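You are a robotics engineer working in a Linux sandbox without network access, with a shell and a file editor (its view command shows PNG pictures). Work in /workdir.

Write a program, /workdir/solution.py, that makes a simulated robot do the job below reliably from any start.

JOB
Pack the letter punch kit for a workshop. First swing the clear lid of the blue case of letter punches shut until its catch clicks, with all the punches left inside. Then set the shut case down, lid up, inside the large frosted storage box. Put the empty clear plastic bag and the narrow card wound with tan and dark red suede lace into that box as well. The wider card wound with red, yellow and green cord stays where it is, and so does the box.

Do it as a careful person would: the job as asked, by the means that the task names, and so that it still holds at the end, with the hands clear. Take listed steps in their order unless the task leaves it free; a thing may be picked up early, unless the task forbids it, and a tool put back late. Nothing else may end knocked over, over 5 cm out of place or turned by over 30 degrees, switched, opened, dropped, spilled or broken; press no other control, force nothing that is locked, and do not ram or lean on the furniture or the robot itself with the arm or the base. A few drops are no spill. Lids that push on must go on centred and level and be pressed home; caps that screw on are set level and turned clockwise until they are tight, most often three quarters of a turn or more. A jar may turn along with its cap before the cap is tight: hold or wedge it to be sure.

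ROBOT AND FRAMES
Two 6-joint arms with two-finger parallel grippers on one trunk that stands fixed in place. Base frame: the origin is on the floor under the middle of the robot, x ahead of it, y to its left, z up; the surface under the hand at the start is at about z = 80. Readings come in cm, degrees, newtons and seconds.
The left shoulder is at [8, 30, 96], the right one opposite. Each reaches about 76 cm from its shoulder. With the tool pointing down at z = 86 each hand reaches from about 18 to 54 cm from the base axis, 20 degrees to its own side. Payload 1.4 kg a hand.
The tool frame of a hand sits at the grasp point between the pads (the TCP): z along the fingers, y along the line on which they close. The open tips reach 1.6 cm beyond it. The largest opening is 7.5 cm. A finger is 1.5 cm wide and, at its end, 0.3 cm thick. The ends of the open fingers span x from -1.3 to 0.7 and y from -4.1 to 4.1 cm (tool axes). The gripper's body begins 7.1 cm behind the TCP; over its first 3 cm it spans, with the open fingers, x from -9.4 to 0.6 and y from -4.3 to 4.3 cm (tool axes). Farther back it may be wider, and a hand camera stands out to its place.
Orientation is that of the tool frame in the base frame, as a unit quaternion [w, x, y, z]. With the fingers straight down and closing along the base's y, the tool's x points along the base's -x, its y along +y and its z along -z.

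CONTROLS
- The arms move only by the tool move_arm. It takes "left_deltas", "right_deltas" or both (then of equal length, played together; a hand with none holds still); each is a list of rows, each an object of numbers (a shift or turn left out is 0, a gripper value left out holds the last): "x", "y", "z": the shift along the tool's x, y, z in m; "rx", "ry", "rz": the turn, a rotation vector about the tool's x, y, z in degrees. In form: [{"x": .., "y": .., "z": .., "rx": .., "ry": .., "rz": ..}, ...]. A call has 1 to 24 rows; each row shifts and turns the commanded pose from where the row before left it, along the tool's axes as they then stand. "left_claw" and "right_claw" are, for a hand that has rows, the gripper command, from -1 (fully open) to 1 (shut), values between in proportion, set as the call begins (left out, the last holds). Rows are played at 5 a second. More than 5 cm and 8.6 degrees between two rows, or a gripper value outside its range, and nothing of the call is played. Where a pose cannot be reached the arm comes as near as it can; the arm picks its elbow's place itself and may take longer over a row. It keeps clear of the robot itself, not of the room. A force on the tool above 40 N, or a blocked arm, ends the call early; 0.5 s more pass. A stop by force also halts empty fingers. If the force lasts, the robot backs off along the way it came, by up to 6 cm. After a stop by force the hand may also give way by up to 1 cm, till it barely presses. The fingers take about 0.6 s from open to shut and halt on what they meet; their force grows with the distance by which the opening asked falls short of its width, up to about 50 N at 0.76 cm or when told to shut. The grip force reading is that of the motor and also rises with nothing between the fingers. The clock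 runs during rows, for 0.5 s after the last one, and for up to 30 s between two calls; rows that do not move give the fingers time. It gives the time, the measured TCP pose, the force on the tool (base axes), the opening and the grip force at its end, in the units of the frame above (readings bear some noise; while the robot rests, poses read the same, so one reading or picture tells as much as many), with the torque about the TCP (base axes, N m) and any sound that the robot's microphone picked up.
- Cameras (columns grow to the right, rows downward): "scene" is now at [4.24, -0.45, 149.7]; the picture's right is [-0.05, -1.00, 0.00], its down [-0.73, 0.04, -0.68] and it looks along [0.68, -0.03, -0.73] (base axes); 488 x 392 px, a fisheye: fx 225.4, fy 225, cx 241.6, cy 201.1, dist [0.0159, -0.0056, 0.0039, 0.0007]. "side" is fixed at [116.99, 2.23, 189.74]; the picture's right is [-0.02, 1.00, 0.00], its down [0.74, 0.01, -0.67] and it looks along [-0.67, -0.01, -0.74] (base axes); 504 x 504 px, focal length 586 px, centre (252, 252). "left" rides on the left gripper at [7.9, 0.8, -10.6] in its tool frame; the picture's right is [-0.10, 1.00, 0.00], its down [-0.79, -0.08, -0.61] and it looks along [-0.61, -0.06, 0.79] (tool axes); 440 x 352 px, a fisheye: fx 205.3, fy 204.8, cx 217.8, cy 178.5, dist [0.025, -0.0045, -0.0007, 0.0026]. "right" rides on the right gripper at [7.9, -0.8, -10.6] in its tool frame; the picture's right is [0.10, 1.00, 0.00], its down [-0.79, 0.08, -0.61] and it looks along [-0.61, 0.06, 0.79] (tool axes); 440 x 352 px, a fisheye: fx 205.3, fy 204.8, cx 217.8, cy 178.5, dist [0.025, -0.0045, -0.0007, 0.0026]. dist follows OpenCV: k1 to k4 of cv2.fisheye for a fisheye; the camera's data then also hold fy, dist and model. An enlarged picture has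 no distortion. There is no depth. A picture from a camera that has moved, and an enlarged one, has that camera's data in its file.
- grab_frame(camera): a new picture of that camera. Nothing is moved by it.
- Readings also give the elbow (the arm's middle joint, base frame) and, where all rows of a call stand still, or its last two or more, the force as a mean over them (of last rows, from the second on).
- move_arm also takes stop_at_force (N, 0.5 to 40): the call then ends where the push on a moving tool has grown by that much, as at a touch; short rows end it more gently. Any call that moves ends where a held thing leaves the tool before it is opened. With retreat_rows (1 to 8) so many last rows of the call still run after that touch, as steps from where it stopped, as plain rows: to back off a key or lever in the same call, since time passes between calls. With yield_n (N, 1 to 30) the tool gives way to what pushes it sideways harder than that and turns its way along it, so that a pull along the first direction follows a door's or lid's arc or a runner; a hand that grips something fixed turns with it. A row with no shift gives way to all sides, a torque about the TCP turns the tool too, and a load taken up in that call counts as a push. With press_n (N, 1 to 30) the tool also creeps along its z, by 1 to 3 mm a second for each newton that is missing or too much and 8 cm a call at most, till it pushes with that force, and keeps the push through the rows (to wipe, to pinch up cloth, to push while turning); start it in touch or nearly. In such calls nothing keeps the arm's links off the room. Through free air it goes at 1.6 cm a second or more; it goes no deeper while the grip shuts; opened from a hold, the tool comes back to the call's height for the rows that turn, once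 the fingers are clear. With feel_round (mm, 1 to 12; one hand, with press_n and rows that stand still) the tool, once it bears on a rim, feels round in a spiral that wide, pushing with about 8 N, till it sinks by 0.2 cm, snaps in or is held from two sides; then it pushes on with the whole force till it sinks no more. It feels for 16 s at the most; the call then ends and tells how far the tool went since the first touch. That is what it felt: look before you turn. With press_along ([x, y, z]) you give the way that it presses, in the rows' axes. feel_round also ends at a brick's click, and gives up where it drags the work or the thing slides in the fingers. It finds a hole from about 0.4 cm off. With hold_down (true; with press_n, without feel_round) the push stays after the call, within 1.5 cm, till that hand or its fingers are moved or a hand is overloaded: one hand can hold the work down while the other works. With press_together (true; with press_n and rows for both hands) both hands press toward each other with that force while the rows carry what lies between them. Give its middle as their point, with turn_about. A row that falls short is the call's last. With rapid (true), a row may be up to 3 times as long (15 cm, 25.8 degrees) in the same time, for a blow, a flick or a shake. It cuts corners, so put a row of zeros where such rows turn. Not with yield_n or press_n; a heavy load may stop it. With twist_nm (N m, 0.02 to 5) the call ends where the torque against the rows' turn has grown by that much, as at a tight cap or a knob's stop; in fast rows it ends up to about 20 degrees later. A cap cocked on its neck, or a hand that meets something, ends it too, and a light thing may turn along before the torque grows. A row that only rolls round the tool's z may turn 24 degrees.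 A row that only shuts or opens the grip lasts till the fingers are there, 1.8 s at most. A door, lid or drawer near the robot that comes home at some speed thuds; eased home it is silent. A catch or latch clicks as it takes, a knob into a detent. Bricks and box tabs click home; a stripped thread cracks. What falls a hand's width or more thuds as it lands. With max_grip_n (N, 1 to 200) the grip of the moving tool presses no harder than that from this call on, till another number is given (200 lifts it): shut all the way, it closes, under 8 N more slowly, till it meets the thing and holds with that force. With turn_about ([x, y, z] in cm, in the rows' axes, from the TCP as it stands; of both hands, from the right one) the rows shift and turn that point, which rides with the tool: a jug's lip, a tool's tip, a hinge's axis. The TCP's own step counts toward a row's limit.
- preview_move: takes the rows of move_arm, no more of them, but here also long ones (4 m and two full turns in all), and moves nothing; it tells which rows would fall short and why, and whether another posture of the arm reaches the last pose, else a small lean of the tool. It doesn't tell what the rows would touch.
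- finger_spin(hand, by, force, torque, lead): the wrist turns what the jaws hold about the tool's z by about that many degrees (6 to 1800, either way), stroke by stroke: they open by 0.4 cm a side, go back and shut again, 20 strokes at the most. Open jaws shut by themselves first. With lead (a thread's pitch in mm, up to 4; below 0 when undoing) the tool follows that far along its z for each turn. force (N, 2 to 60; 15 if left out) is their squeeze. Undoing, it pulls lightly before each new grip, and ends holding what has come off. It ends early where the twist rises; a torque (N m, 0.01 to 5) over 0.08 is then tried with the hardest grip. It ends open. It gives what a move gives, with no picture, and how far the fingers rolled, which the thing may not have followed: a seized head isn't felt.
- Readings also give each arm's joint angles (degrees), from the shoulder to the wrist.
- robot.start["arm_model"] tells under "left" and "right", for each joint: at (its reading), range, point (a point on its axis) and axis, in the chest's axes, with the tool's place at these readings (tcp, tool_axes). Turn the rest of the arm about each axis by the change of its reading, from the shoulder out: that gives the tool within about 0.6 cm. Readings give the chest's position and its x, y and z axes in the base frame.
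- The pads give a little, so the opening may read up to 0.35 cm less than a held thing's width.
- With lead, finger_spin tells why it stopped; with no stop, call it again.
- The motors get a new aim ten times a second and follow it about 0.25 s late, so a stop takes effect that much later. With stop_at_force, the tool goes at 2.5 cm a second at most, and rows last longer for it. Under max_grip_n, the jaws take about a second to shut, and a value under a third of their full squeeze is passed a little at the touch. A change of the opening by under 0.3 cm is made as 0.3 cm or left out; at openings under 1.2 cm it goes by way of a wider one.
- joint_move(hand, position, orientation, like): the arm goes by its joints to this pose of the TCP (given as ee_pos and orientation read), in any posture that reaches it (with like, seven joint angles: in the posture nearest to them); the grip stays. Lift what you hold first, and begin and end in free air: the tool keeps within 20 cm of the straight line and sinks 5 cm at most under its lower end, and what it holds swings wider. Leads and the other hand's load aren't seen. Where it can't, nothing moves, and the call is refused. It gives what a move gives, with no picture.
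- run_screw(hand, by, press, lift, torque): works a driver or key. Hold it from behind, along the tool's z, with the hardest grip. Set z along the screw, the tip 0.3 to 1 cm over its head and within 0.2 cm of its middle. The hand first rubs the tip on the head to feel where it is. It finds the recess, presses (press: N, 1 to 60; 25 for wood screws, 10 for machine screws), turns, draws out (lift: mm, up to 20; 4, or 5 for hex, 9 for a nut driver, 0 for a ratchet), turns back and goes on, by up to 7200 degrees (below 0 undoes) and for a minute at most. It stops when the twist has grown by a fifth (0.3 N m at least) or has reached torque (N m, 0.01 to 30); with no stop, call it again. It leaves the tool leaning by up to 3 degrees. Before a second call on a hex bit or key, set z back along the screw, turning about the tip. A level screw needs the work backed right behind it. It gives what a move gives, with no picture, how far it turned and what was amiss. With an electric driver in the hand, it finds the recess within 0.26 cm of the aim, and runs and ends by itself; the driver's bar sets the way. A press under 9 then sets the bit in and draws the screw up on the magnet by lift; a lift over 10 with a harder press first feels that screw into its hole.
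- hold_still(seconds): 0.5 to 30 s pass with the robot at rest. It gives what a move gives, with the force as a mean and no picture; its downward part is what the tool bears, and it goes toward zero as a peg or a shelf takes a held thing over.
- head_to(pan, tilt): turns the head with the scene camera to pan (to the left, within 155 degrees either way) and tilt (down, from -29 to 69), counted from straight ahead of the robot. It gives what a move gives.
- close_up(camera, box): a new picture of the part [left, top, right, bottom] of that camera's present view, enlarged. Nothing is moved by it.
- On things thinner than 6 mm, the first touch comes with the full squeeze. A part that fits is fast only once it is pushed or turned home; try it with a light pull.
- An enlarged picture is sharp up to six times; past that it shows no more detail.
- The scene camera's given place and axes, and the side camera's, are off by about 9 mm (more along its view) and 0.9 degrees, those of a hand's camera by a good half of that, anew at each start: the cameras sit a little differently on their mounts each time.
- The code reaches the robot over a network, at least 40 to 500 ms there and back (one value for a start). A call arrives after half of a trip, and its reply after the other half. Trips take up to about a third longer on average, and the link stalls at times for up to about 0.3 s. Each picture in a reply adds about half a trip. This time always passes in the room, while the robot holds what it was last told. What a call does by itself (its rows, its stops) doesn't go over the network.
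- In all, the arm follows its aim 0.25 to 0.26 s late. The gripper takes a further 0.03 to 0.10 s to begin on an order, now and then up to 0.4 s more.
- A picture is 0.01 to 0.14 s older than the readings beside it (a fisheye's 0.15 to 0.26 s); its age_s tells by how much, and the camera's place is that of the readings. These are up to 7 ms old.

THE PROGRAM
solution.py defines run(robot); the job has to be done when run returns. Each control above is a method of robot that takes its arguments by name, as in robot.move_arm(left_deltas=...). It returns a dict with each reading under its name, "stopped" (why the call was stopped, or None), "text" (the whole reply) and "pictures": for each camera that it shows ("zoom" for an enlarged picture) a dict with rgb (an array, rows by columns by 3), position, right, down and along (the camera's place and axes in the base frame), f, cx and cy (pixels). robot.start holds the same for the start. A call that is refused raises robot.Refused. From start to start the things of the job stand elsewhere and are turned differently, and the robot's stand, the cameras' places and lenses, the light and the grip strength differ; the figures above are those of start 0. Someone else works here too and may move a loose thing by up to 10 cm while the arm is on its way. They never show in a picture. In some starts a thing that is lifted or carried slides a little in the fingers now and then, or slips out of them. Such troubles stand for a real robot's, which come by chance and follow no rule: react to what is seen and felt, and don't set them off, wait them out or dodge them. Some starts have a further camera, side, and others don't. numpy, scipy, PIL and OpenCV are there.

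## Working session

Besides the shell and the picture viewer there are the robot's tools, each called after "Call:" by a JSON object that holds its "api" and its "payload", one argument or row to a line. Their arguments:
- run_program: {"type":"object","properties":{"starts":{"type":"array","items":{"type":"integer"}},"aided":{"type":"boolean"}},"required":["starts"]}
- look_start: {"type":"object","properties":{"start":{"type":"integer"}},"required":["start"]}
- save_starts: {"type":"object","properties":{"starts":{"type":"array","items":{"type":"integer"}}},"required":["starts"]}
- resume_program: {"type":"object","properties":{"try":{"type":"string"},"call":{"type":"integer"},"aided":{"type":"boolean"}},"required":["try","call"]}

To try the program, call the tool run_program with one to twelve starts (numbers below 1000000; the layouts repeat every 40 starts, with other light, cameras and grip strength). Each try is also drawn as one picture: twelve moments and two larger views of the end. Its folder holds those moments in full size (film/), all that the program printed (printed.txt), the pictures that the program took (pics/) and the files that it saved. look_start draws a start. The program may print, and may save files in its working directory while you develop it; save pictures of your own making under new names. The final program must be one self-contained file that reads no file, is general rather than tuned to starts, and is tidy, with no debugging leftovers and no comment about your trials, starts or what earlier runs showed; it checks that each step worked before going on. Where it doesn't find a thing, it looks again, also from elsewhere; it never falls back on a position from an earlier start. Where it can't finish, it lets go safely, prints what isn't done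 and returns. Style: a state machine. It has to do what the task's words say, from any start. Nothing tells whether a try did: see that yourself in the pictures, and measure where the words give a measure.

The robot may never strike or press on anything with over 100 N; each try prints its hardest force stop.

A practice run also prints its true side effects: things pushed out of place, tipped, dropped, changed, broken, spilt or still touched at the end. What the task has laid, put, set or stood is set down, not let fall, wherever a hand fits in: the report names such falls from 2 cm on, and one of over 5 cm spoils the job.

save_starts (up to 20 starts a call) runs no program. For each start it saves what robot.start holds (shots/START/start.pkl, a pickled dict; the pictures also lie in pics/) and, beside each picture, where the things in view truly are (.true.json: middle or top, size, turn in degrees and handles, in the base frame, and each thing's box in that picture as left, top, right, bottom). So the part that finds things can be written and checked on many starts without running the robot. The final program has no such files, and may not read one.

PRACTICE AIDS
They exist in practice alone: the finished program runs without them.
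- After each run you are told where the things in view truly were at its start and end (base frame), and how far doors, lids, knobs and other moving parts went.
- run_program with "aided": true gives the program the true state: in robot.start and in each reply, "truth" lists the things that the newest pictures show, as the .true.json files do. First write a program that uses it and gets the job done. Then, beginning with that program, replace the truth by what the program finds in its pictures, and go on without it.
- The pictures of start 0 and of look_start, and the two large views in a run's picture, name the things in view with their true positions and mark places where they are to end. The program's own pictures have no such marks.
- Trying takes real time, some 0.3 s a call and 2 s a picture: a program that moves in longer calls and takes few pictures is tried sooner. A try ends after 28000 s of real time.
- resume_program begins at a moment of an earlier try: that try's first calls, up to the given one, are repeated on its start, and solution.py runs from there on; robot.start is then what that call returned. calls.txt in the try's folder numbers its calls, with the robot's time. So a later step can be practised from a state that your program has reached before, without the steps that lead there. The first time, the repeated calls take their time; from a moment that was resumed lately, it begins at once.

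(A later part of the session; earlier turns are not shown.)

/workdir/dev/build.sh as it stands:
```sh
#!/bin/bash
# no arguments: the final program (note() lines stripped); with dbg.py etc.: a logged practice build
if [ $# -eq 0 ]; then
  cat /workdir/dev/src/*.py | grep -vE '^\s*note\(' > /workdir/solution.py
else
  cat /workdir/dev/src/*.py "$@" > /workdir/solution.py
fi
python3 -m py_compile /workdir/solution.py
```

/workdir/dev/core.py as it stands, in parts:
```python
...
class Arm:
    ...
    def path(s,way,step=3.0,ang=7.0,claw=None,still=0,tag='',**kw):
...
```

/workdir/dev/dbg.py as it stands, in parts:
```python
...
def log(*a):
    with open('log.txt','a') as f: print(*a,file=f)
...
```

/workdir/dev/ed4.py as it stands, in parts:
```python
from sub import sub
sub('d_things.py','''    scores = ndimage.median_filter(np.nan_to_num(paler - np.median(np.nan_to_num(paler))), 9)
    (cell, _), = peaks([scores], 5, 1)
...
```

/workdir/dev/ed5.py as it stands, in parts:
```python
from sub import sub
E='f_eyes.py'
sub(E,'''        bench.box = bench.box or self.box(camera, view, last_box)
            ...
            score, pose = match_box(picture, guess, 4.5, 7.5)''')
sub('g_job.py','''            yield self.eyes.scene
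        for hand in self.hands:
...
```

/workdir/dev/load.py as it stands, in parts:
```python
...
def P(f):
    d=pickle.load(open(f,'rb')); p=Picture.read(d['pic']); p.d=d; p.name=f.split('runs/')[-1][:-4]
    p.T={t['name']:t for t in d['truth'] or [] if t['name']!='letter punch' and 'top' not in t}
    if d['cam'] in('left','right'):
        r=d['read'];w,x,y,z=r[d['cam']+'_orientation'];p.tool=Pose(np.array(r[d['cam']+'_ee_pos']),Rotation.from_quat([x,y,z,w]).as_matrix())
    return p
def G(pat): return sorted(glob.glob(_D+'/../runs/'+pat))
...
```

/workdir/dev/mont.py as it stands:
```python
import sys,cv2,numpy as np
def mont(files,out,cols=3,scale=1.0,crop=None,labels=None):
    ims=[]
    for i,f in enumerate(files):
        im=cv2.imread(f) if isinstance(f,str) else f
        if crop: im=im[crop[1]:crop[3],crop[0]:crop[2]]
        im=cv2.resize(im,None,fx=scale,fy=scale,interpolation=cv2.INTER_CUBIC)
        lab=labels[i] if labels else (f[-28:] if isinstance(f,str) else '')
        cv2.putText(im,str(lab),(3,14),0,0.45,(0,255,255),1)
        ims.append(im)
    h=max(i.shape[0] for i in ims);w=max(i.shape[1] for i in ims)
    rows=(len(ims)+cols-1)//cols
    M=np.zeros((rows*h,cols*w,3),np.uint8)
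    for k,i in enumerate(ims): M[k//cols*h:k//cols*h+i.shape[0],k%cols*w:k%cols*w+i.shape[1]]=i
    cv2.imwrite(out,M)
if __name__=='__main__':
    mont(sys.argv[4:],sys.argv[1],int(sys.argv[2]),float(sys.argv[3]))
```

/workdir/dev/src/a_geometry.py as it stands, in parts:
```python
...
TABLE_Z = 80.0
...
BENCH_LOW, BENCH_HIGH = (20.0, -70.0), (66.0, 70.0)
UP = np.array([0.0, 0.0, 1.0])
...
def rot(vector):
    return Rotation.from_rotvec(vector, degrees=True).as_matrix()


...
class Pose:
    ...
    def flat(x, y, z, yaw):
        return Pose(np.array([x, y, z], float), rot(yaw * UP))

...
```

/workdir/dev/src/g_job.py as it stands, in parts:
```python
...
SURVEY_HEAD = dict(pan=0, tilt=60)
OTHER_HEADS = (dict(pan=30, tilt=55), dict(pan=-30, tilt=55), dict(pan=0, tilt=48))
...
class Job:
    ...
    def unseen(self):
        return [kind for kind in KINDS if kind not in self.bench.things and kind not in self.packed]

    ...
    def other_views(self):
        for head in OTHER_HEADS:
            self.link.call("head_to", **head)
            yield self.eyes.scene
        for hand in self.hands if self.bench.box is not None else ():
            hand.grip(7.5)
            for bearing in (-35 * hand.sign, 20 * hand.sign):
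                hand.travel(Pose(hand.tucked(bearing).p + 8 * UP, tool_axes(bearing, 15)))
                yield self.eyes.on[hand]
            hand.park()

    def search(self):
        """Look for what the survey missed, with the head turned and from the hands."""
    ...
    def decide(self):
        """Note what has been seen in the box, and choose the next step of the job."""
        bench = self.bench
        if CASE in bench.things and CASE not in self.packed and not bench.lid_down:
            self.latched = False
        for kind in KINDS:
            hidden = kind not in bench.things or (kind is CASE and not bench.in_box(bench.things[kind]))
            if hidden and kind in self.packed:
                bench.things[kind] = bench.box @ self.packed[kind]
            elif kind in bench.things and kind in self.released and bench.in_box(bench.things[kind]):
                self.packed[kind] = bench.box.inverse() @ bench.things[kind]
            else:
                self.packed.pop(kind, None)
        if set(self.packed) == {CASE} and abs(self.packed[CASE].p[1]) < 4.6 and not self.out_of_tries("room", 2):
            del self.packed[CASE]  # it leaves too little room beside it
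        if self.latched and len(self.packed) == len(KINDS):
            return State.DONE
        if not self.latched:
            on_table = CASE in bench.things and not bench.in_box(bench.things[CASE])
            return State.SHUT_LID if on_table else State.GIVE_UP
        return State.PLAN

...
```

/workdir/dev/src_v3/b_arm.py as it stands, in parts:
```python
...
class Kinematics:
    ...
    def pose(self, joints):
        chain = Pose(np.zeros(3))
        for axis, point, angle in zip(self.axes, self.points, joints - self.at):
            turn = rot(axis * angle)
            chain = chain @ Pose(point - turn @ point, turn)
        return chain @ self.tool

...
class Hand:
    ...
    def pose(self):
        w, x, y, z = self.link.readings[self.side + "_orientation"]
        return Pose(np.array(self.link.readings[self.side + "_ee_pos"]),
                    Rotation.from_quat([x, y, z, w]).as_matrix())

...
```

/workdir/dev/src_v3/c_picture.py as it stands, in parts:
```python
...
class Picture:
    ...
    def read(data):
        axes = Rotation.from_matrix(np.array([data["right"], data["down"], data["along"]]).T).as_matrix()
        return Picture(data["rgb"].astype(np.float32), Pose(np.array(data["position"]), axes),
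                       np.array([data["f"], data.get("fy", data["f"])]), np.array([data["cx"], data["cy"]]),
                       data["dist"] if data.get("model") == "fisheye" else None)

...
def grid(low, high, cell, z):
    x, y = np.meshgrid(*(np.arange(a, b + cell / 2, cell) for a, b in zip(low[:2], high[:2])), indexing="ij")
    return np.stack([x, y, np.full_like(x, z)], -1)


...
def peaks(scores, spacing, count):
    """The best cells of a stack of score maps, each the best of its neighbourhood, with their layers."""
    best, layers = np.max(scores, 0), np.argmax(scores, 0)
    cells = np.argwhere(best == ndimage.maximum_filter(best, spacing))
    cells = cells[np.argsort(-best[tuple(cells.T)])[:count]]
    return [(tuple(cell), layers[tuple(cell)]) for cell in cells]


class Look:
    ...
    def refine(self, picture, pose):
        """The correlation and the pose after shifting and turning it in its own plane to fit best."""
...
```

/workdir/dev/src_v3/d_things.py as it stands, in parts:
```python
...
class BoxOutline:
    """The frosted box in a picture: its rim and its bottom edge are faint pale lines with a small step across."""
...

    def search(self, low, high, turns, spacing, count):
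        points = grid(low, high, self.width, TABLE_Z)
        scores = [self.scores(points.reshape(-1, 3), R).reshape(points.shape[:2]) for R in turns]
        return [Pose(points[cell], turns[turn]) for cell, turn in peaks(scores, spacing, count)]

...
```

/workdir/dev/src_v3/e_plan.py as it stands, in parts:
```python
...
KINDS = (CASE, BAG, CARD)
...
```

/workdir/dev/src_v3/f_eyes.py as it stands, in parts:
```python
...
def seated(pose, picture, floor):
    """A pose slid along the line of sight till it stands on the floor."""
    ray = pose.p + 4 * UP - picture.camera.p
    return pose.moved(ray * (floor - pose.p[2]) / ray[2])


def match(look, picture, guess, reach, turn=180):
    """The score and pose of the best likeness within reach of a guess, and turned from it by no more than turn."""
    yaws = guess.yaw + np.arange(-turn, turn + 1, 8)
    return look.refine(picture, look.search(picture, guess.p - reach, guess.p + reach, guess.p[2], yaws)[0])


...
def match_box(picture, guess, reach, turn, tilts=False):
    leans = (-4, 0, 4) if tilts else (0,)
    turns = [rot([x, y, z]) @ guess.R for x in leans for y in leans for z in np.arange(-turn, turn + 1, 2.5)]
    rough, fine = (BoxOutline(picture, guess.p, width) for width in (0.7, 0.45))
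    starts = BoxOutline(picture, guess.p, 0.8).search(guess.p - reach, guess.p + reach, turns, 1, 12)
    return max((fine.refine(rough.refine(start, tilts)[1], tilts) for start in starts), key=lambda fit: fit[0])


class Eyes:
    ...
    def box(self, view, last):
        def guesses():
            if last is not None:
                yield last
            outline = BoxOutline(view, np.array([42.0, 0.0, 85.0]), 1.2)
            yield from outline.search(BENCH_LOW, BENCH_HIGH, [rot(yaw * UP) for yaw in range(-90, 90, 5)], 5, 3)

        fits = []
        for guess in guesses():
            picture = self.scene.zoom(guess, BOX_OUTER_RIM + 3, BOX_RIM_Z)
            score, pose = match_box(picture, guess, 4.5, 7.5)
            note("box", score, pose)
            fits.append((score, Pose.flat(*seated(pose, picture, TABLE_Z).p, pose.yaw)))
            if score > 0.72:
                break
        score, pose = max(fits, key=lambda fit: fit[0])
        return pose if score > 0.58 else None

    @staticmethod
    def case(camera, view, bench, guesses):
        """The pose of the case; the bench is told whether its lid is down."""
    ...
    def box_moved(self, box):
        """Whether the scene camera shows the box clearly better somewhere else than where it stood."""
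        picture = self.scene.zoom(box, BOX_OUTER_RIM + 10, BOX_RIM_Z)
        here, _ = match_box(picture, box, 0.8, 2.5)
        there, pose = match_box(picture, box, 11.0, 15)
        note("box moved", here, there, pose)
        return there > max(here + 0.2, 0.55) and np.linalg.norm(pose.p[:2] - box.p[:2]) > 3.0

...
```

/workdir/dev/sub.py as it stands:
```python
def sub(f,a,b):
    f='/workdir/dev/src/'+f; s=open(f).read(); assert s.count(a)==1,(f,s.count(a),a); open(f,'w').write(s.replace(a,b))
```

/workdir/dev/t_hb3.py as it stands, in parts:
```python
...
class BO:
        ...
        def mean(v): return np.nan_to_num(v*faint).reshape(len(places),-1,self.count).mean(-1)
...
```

View /workdir/dev/view/a.png

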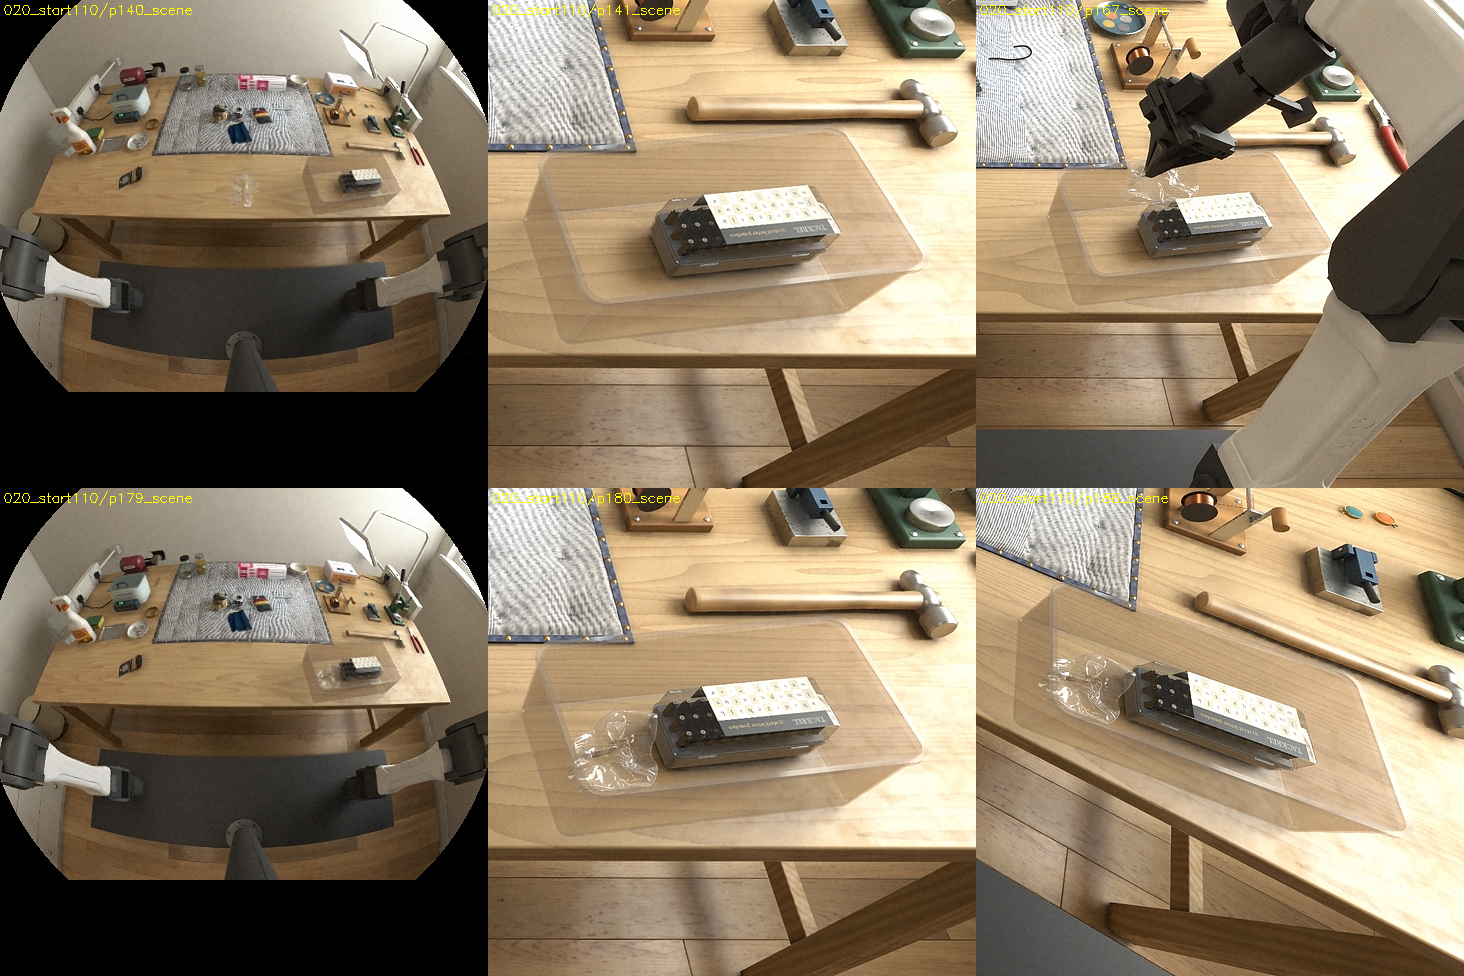

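```bash
cd /workdir/dev; cat > t_box6.py <<'EOF'
from load import *
import re,sys
from multiprocessing import Pool
# collect (picture, guess) for every survey's first box zoom
jobs=[]
for d in G('0[12][0-9]_start*'):
    if not os.path.exists(d+'/log.txt') or int(d.split('runs/')[-1][:3])<17: continue
    L=open(d+'/log.txt').read().split('\n');first=False
    for i,l in enumerate(L):
        if l.startswith('== SURVEY'): first=True
        m=re.match(r'\s+> box ([\d.-]+) <([\d.-]+) ([\d.-]+) ([\d.-]+) y([\d.-]+)',l)
        if m and first:
            first=False
            n=int(re.match(r'\[(\d+)\]',L[i-1]).group(1))
            jobs.append((f'{d}/p{n:03d}_scene.pkl',[float(v) for v in m.groups()]))
def mb(picture,guess,reach,turn,heights,count):
    turns=[rot([0,0,z])@guess.R for z in np.arange(-turn,turn+1,2.5)]
    rough,fine=(BoxOutline(picture,guess.p,w) for w in (0.7,0.45))
    co=BoxOutline(picture,guess.p,0.8);starts=[]
    for h in heights:
        c=seated(guess,picture,TABLE_Z+h).p
        points=grid(c-reach,c+reach,0.8,TABLE_Z+h)
        scores=[co.scores(points.reshape(-1,3),R).reshape(points.shape[:2]) for R in turns]
        starts+=[Pose(points[cell],turns[t]) for cell,t in peaks(scores,1,count)]
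    return max((fine.refine(rough.refine(s,False)[1],False) for s in starts),key=lambda f:f[0])
def one(j):
    f,v=j;p=P(f)
    g=Pose.flat(*v[1:]);g=Pose.flat(*seated(g,p,TABLE_Z).p,v[4])
    t=time.time();a=mb(p,g,4.5,7.5,(-2,0.5,3),4);t=time.time()-t
    return p.name,v[0],v[3],a[0],a[1].p[2],np.linalg.norm(seated(a[1],p,80).p-g.p),t
if __name__=='__main__':
    cv2.setNumThreads(1)
    print(len(jobs))
    with Pool(2) as pool: R=pool.map(one,jobs)
    pickle.dump(R,open('/tmp/r6.pkl','wb'))
    for r in R:
        if abs(r[1]-r[3])>0.04 or r[3]<0.7: print(r[0],np.round(r[1:],2))
    print(np.mean([r[-1] for r in R]), np.percentile([r[4] for r in R],[0,5,25,50,75,95,100]))
EOF
OMP_NUM_THREADS=1 python3 t_box6.py
```

```text
233
018_start35/p058_scene [ 0.65 80.77  0.95 81.28  2.2   0.61]
018_start36/p061_scene [ 0.34 78.73  0.39 76.09  2.15  0.51]
019_start38/p061_scene [ 0.83 79.68  0.88 81.43  0.58  0.58]
019_start38/p294_scene [ 0.66 81.32  0.66 81.33  0.    0.61]
019_start38/p307_scene [6.600e-01 8.133e+01 6.600e-01 8.133e+01 1.000e-02 6.100e-01]
019_start38/p345_scene [6.500e-01 8.134e+01 6.500e-01 8.134e+01 1.000e-02 6.400e-01]
019_start38/p392_scene [6.600e-01 8.133e+01 6.600e-01 8.132e+01 1.000e-02 6.300e-01]
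020_start101/p161_scene [ 0.66 80.53  0.66 80.53  0.    0.46]
020_start101/p199_scene [6.600e-01 8.055e+01 6.600e-01 8.054e+01 1.000e-02 4.300e-01]
020_start101/p242_scene [6.500e-01 8.056e+01 6.500e-01 8.054e+01 1.000e-02 5.900e-01]
020_start101/p281_scene [ 0.65 80.57  0.65 80.54  0.    0.6 ]
020_start101/p327_scene [ 0.63 80.57  0.63 80.56  0.    0.58]
020_start108/p041_scene [ 0.76 78.65  1.   83.42  1.63  0.6 ]
020_start108/p121_scene [ 0.96 82.47  1.02 83.34  0.33  0.58]
020_start108/p196_scene [ 0.71 79.2   0.99 83.33  1.81  0.59]
020_start108/p237_scene [ 0.72 78.98  0.97 83.34  1.52  0.59]
020_start110/p099_scene [ 0.56 79.35  0.85 83.46  1.19  0.59]
020_start110/p180_scene [ 0.52 79.37  0.83 83.51  1.22  0.62]
0.5878892845350274 [76.09061654 79.7239714  80.48635257 81.17759288 82.10759791 82.60472068
 83.51464948]
```

```bash
cd /workdir/dev; python3 - <<'EOF'
from sub import sub
sub('d_things.py', '''        points = grid(low, high, self.width, TABLE_Z)
        scores = [self.scores''', '''        points = grid(low, high, self.width, low[2])
        scores = [self.scores''')
sub('d_things.py', '''    def search(self, low, high, turns, spacing, count):
        points = grid(low, high, self.width, low[2])
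''', '''    def search(self, low, high, floor, turns, spacing, count):
        points = grid(low, high, self.width, floor)
''')
sub('f_eyes.py', '''    leans = (-4, 0, 4) if tilts else (0,)
    turns = [rot([x, y, z]) @ guess.R for x in leans for y in leans for z in np.arange(-turn, turn + 1, 2.5)]
    rough, fine = (BoxOutline(picture, guess.p, width) for width in (0.7, 0.45))
    starts = BoxOutline(picture, guess.p, 0.8).search(guess.p - reach, guess.p + reach, turns, 1, 12)
''', '''    """The score and pose of the box near a guess. A hand's camera errs most in slope, the head's in distance."""
    leans, heights, count = ((-4, 0, 4), (0.0,), 12) if tilts else ((0,), (-1.5, 1.0, 3.5), 5)
    turns = [rot([x, y, z]) @ guess.R for x in leans for y in leans for z in np.arange(-turn, turn + 1, 2.5)]
    coarse, rough, fine = (BoxOutline(picture, guess.p, width) for width in (0.8, 0.7, 0.45))
    middles = [seated(guess, picture, TABLE_Z + height).p for height in heights]
    starts = [start for p in middles for start in coarse.search(p - reach, p + reach, p[2], turns, 1, count)]
''')
sub('f_eyes.py', '''            yield from outline.search(BENCH_LOW, BENCH_HIGH, [rot(yaw * UP) for yaw in range(-90, 90, 5)], 5, 3)
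''', '''            turns = [rot(yaw * UP) for yaw in range(-90, 90, 5)]
            yield from outline.search(BENCH_LOW, BENCH_HIGH, TABLE_Z, turns, 5, 3)
''')
sub('g_job.py', '''        for head in OTHER_HEADS:
''', '''        for head in (*OTHER_HEADS, SURVEY_HEAD):
''')
sub('g_job.py', '''        for kind in KINDS:
            hidden = kind not''', '''        for kind in set(self.unseen()) & set(self.released):
            print(f"The {kind.name} was set down in the box and shows nowhere else, but cannot be made out there.")
            self.packed[kind] = self.released[kind]
        for kind in KINDS:
            hidden = kind not''')
EOF
grep -n "match_box\|box_moved" src/*.py; cat > t_box7.py <<'EOF'
from load import *
import re
from multiprocessing import Pool
jobs=[]
for d in G('0[12][0-9]_start*'):
    if not os.path.exists(d+'/log.txt') or int(d.split('runs/')[-1][:3]) not in (17,20): continue
    L=open(d+'/log.txt').read().split('\n');last=None
    for i,l in enumerate(L):
        m=re.match(r'\s+> box ([\d.-]+) <([\d.-]+) ([\d.-]+) ([\d.-]+) y([\d.-]+)',l)
        if m and float(m.group(1))>0.6:
            n=int(re.match(r'\[(\d+)\]',L[i-1]).group(1));last=(f'{d}/p{n:03d}_scene.pkl',[float(v) for v in m.groups()])
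        if '> box moved' in l:
            n=int(re.match(r'\[(\d+)\]',L[i-1]).group(1));jobs.append((f'{d}/p{n:03d}_scene.pkl',last,l.split()[3:5]))
def one(j):
    f,(f0,v),old=j;p=P(f);g=Pose.flat(*v[1:]);g=Pose.flat(*seated(g,P(f0),TABLE_Z).p,v[4])
    t=time.time();here,_=match_box(p,g,0.8,2.5);there,pose=match_box(p,g,11.0,15);t=time.time()-t
    return p.name,old,round(here,2),round(there,2),round(np.linalg.norm(seated(pose,p,80).p-g.p),1),round(np.linalg.norm(pose.p[:2]-g.p[:2]),1),round(t,1)
if __name__=='__main__':
    cv2.setNumThreads(1)
    with Pool(2) as pool: R=pool.map(one,jobs)
    print(len(R))
    for r in R:
        if r[3]>r[2]+0.03 or r[2]<0.45 or r[4]>2: print(*r)
    print(max(r[-1] for r in R))
EOF
OMP_NUM_THREADS=1 python3 t_box7.py
```

```text
src/f_eyes.py:86:def match_box(picture, guess, reach, turn, tilts=False):
src/f_eyes.py:128:            score, pose = match_box(picture, guess, 4.5, 7.5)
src/f_eyes.py:211:        score, pose = match_box(self.on[hand].whole(), guess, 4.5, 7.5, True)
src/f_eyes.py:216:    def box_moved(self, box):
src/f_eyes.py:219:        here, _ = match_box(picture, box, 0.8, 2.5)
src/f_eyes.py:220:        there, pose = match_box(picture, box, 11.0, 15)
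src/g_job.py:283:        if transfer.into_box and self.eyes.box_moved(self.bench.box):
67
2.9
```

```bash
cd /workdir/dev; python3 - <<'EOF'
from sub import sub
sub('f_eyes.py', '''        return pose if score > 0.58 else None

    @staticmethod
    def case(''', '''        unmoved = last is not None and np.linalg.norm(pose.p - last.p) < 1.5
        return pose if score > (0.48 if unmoved else 0.58) else None

    @staticmethod
    def case(''')
sub('f_eyes.py', '''np.linalg.norm(pose.p[:2] - box.p[:2]) > 3.0''', '''np.linalg.norm(seated(pose, picture, TABLE_Z).p - box.p) > 3.0''')
EOF
./build.sh; awk 'length>120' ../solution.py; ./build.sh dbg.py
cd ..; for k in "case" "card" "hand box" "hand label" "hand card" "hand bag" "held" "set down"; do :; done
echo shut-case; grep -h "> case" runs/020_start*/log.txt | sed -E 's/<[^>]*>//g' | awk '{printf "%s/%s/%s ", $3,$4,$5}'; echo; echo card; grep -h "> card" runs/020_start*/log.txt | awk '{print $3}' | sort | tr '\n' ' '; echo; echo handbox;  grep -h "> hand box" runs/020_start*/log.txt | awk '{print $4}' | sort | tr '\n' ' '; echo; grep -c -E "RECOVER|SEARCH" runs/020_start*/log.txt; grep -h "set down" runs/020_start*/log.txt | awk '{print $NF}' | tr -d ']' | sort -g | tr '\n' ' '
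```

```text
shut-case
0.79/0.34/0.37 0.34/0.88/0.85 0.37/0.80/0.78 0.37/0.80/0.80 0.37/0.80/0.78 0.36/0.80/0.80 0.78/0.34/0.27 0.36/0.88/0.84 0.37/0.88/0.85 0.35/0.76/0.74 0.35/0.76/0.74 0.34/0.76/0.75 0.34/0.76/0.74 0.33/0.76/0.74 0.78/0.43/0.31 0.33/0.84/0.95 0.32/0.84/0.88 0.46/0.66/0.56 0.42/0.66/0.57 0.42/0.66/0.56 0.43/0.66/0.57 0.78/0.44/0.35 0.38/0.87/0.87 0.36/0.75/0.78 0.42/0.76/0.60 0.42/0.76/0.59 0.42/0.76/0.60 0.42/0.76/0.62 0.42/0.76/0.62 0.42/0.76/0.48 0.41/0.76/0.50 0.80/0.42/0.40 0.37/0.90/0.82 0.48/0.77/0.68 0.48/0.77/0.68 0.48/0.77/0.70 0.48/0.77/0.71 0.48/0.77/0.70 0.47/0.77/0.65 0.79/0.36/0.32 0.35/0.88/0.78 0.45/0.73/0.66 0.45/0.73/0.64 0.44/0.73/0.62 0.44/0.73/0.64 0.42/0.73/0.66 0.80/0.35/0.31 0.35/0.89/0.94 0.50/0.75/0.62 0.50/0.75/0.61 0.49/0.75/0.60 0.49/0.75/0.62 0.47/0.75/0.61 0.78/0.35/0.35 0.29/0.85/0.94 0.31/0.81/0.81 0.31/0.81/0.81 0.31/0.81/0.81 0.31/0.78/0.78 0.73/0.36/0.47 0.37/0.89/1.00 0.42/0.74/0.72 0.43/0.74/0.69 0.42/0.74/0.69 0.78/0.29/0.42 0.33/0.87/0.83 0.32/0.88/1.00 0.24/0.83/0.83 0.24/0.83/0.84 0.24/0.83/0.81 0.24/0.83/0.84 0.24/0.83/0.81 0.24/0.83/0.84 0.78/0.29/0.46 0.38/0.88/0.81 0.38/0.89/0.96 0.27/0.75/0.87 0.28/0.76/0.88 0.28/0.76/0.88 0.27/0.75/0.90 
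card
0.51 0.55 0.61 0.62 0.64 0.65 0.67 0.67 0.67 0.67 0.67 0.67 0.67 0.68 0.68 0.68 0.68 0.68 0.68 0.68 0.68 0.68 0.68 0.68 0.69 0.69 0.69 0.69 0.69 0.69 0.69 0.69 0.69 0.69 0.69 0.69 0.69 0.69 0.69 0.69 0.70 0.70 0.70 0.70 0.70 0.70 0.70 0.70 0.71 0.72 0.72 0.72 0.72 0.72 0.73 0.73 0.73 0.73 0.73 0.73 0.74 0.74 0.74 0.74 0.74 0.74 0.74 0.74 0.74 0.74 0.74 0.74 0.74 0.74 0.74 0.74 0.75 0.75 0.76 0.76 
handbox
0.63 0.63 0.64 0.67 0.68 0.69 0.70 0.71 0.71 0.72 0.72 0.72 0.73 0.73 0.73 0.74 0.74 0.75 0.77 0.77 0.78 0.79 0.79 0.79 0.79 0.80 0.80 0.81 0.82 0.82 0.82 0.83 0.83 0.84 0.84 0.84 0.85 0.87 0.89 
runs/020_start100/log.txt:0
runs/020_start101/log.txt:3
runs/020_start102/log.txt:1
runs/020_start103/log.txt:2
runs/020_start104/log.txt:1
runs/020_start105/log.txt:0
runs/020_start107/log.txt:0
runs/020_start108/log.txt:0
runs/020_start110/log.txt:2
runs/020_start111/log.txt:2
runs/020_start92/log.txt:1
     -0.51 -0.47 -0.37 -0.36 -0.24 -0.18 -0.13 -0.09 -0.09 -0.04 -0.02 -0.02 0.02 0.03 0.06 0.06 0.06 0.07 0.08 0.08 0.08 0.08 0.11 0.13 0.13 0.14 0.14 0.17 0.18 0.19 0.19 0.21 0.21 0.22 0.22 0.22 0.23 0.29 0.33 0.34 0.52 0.55 0.69 0.75 0.85 
```

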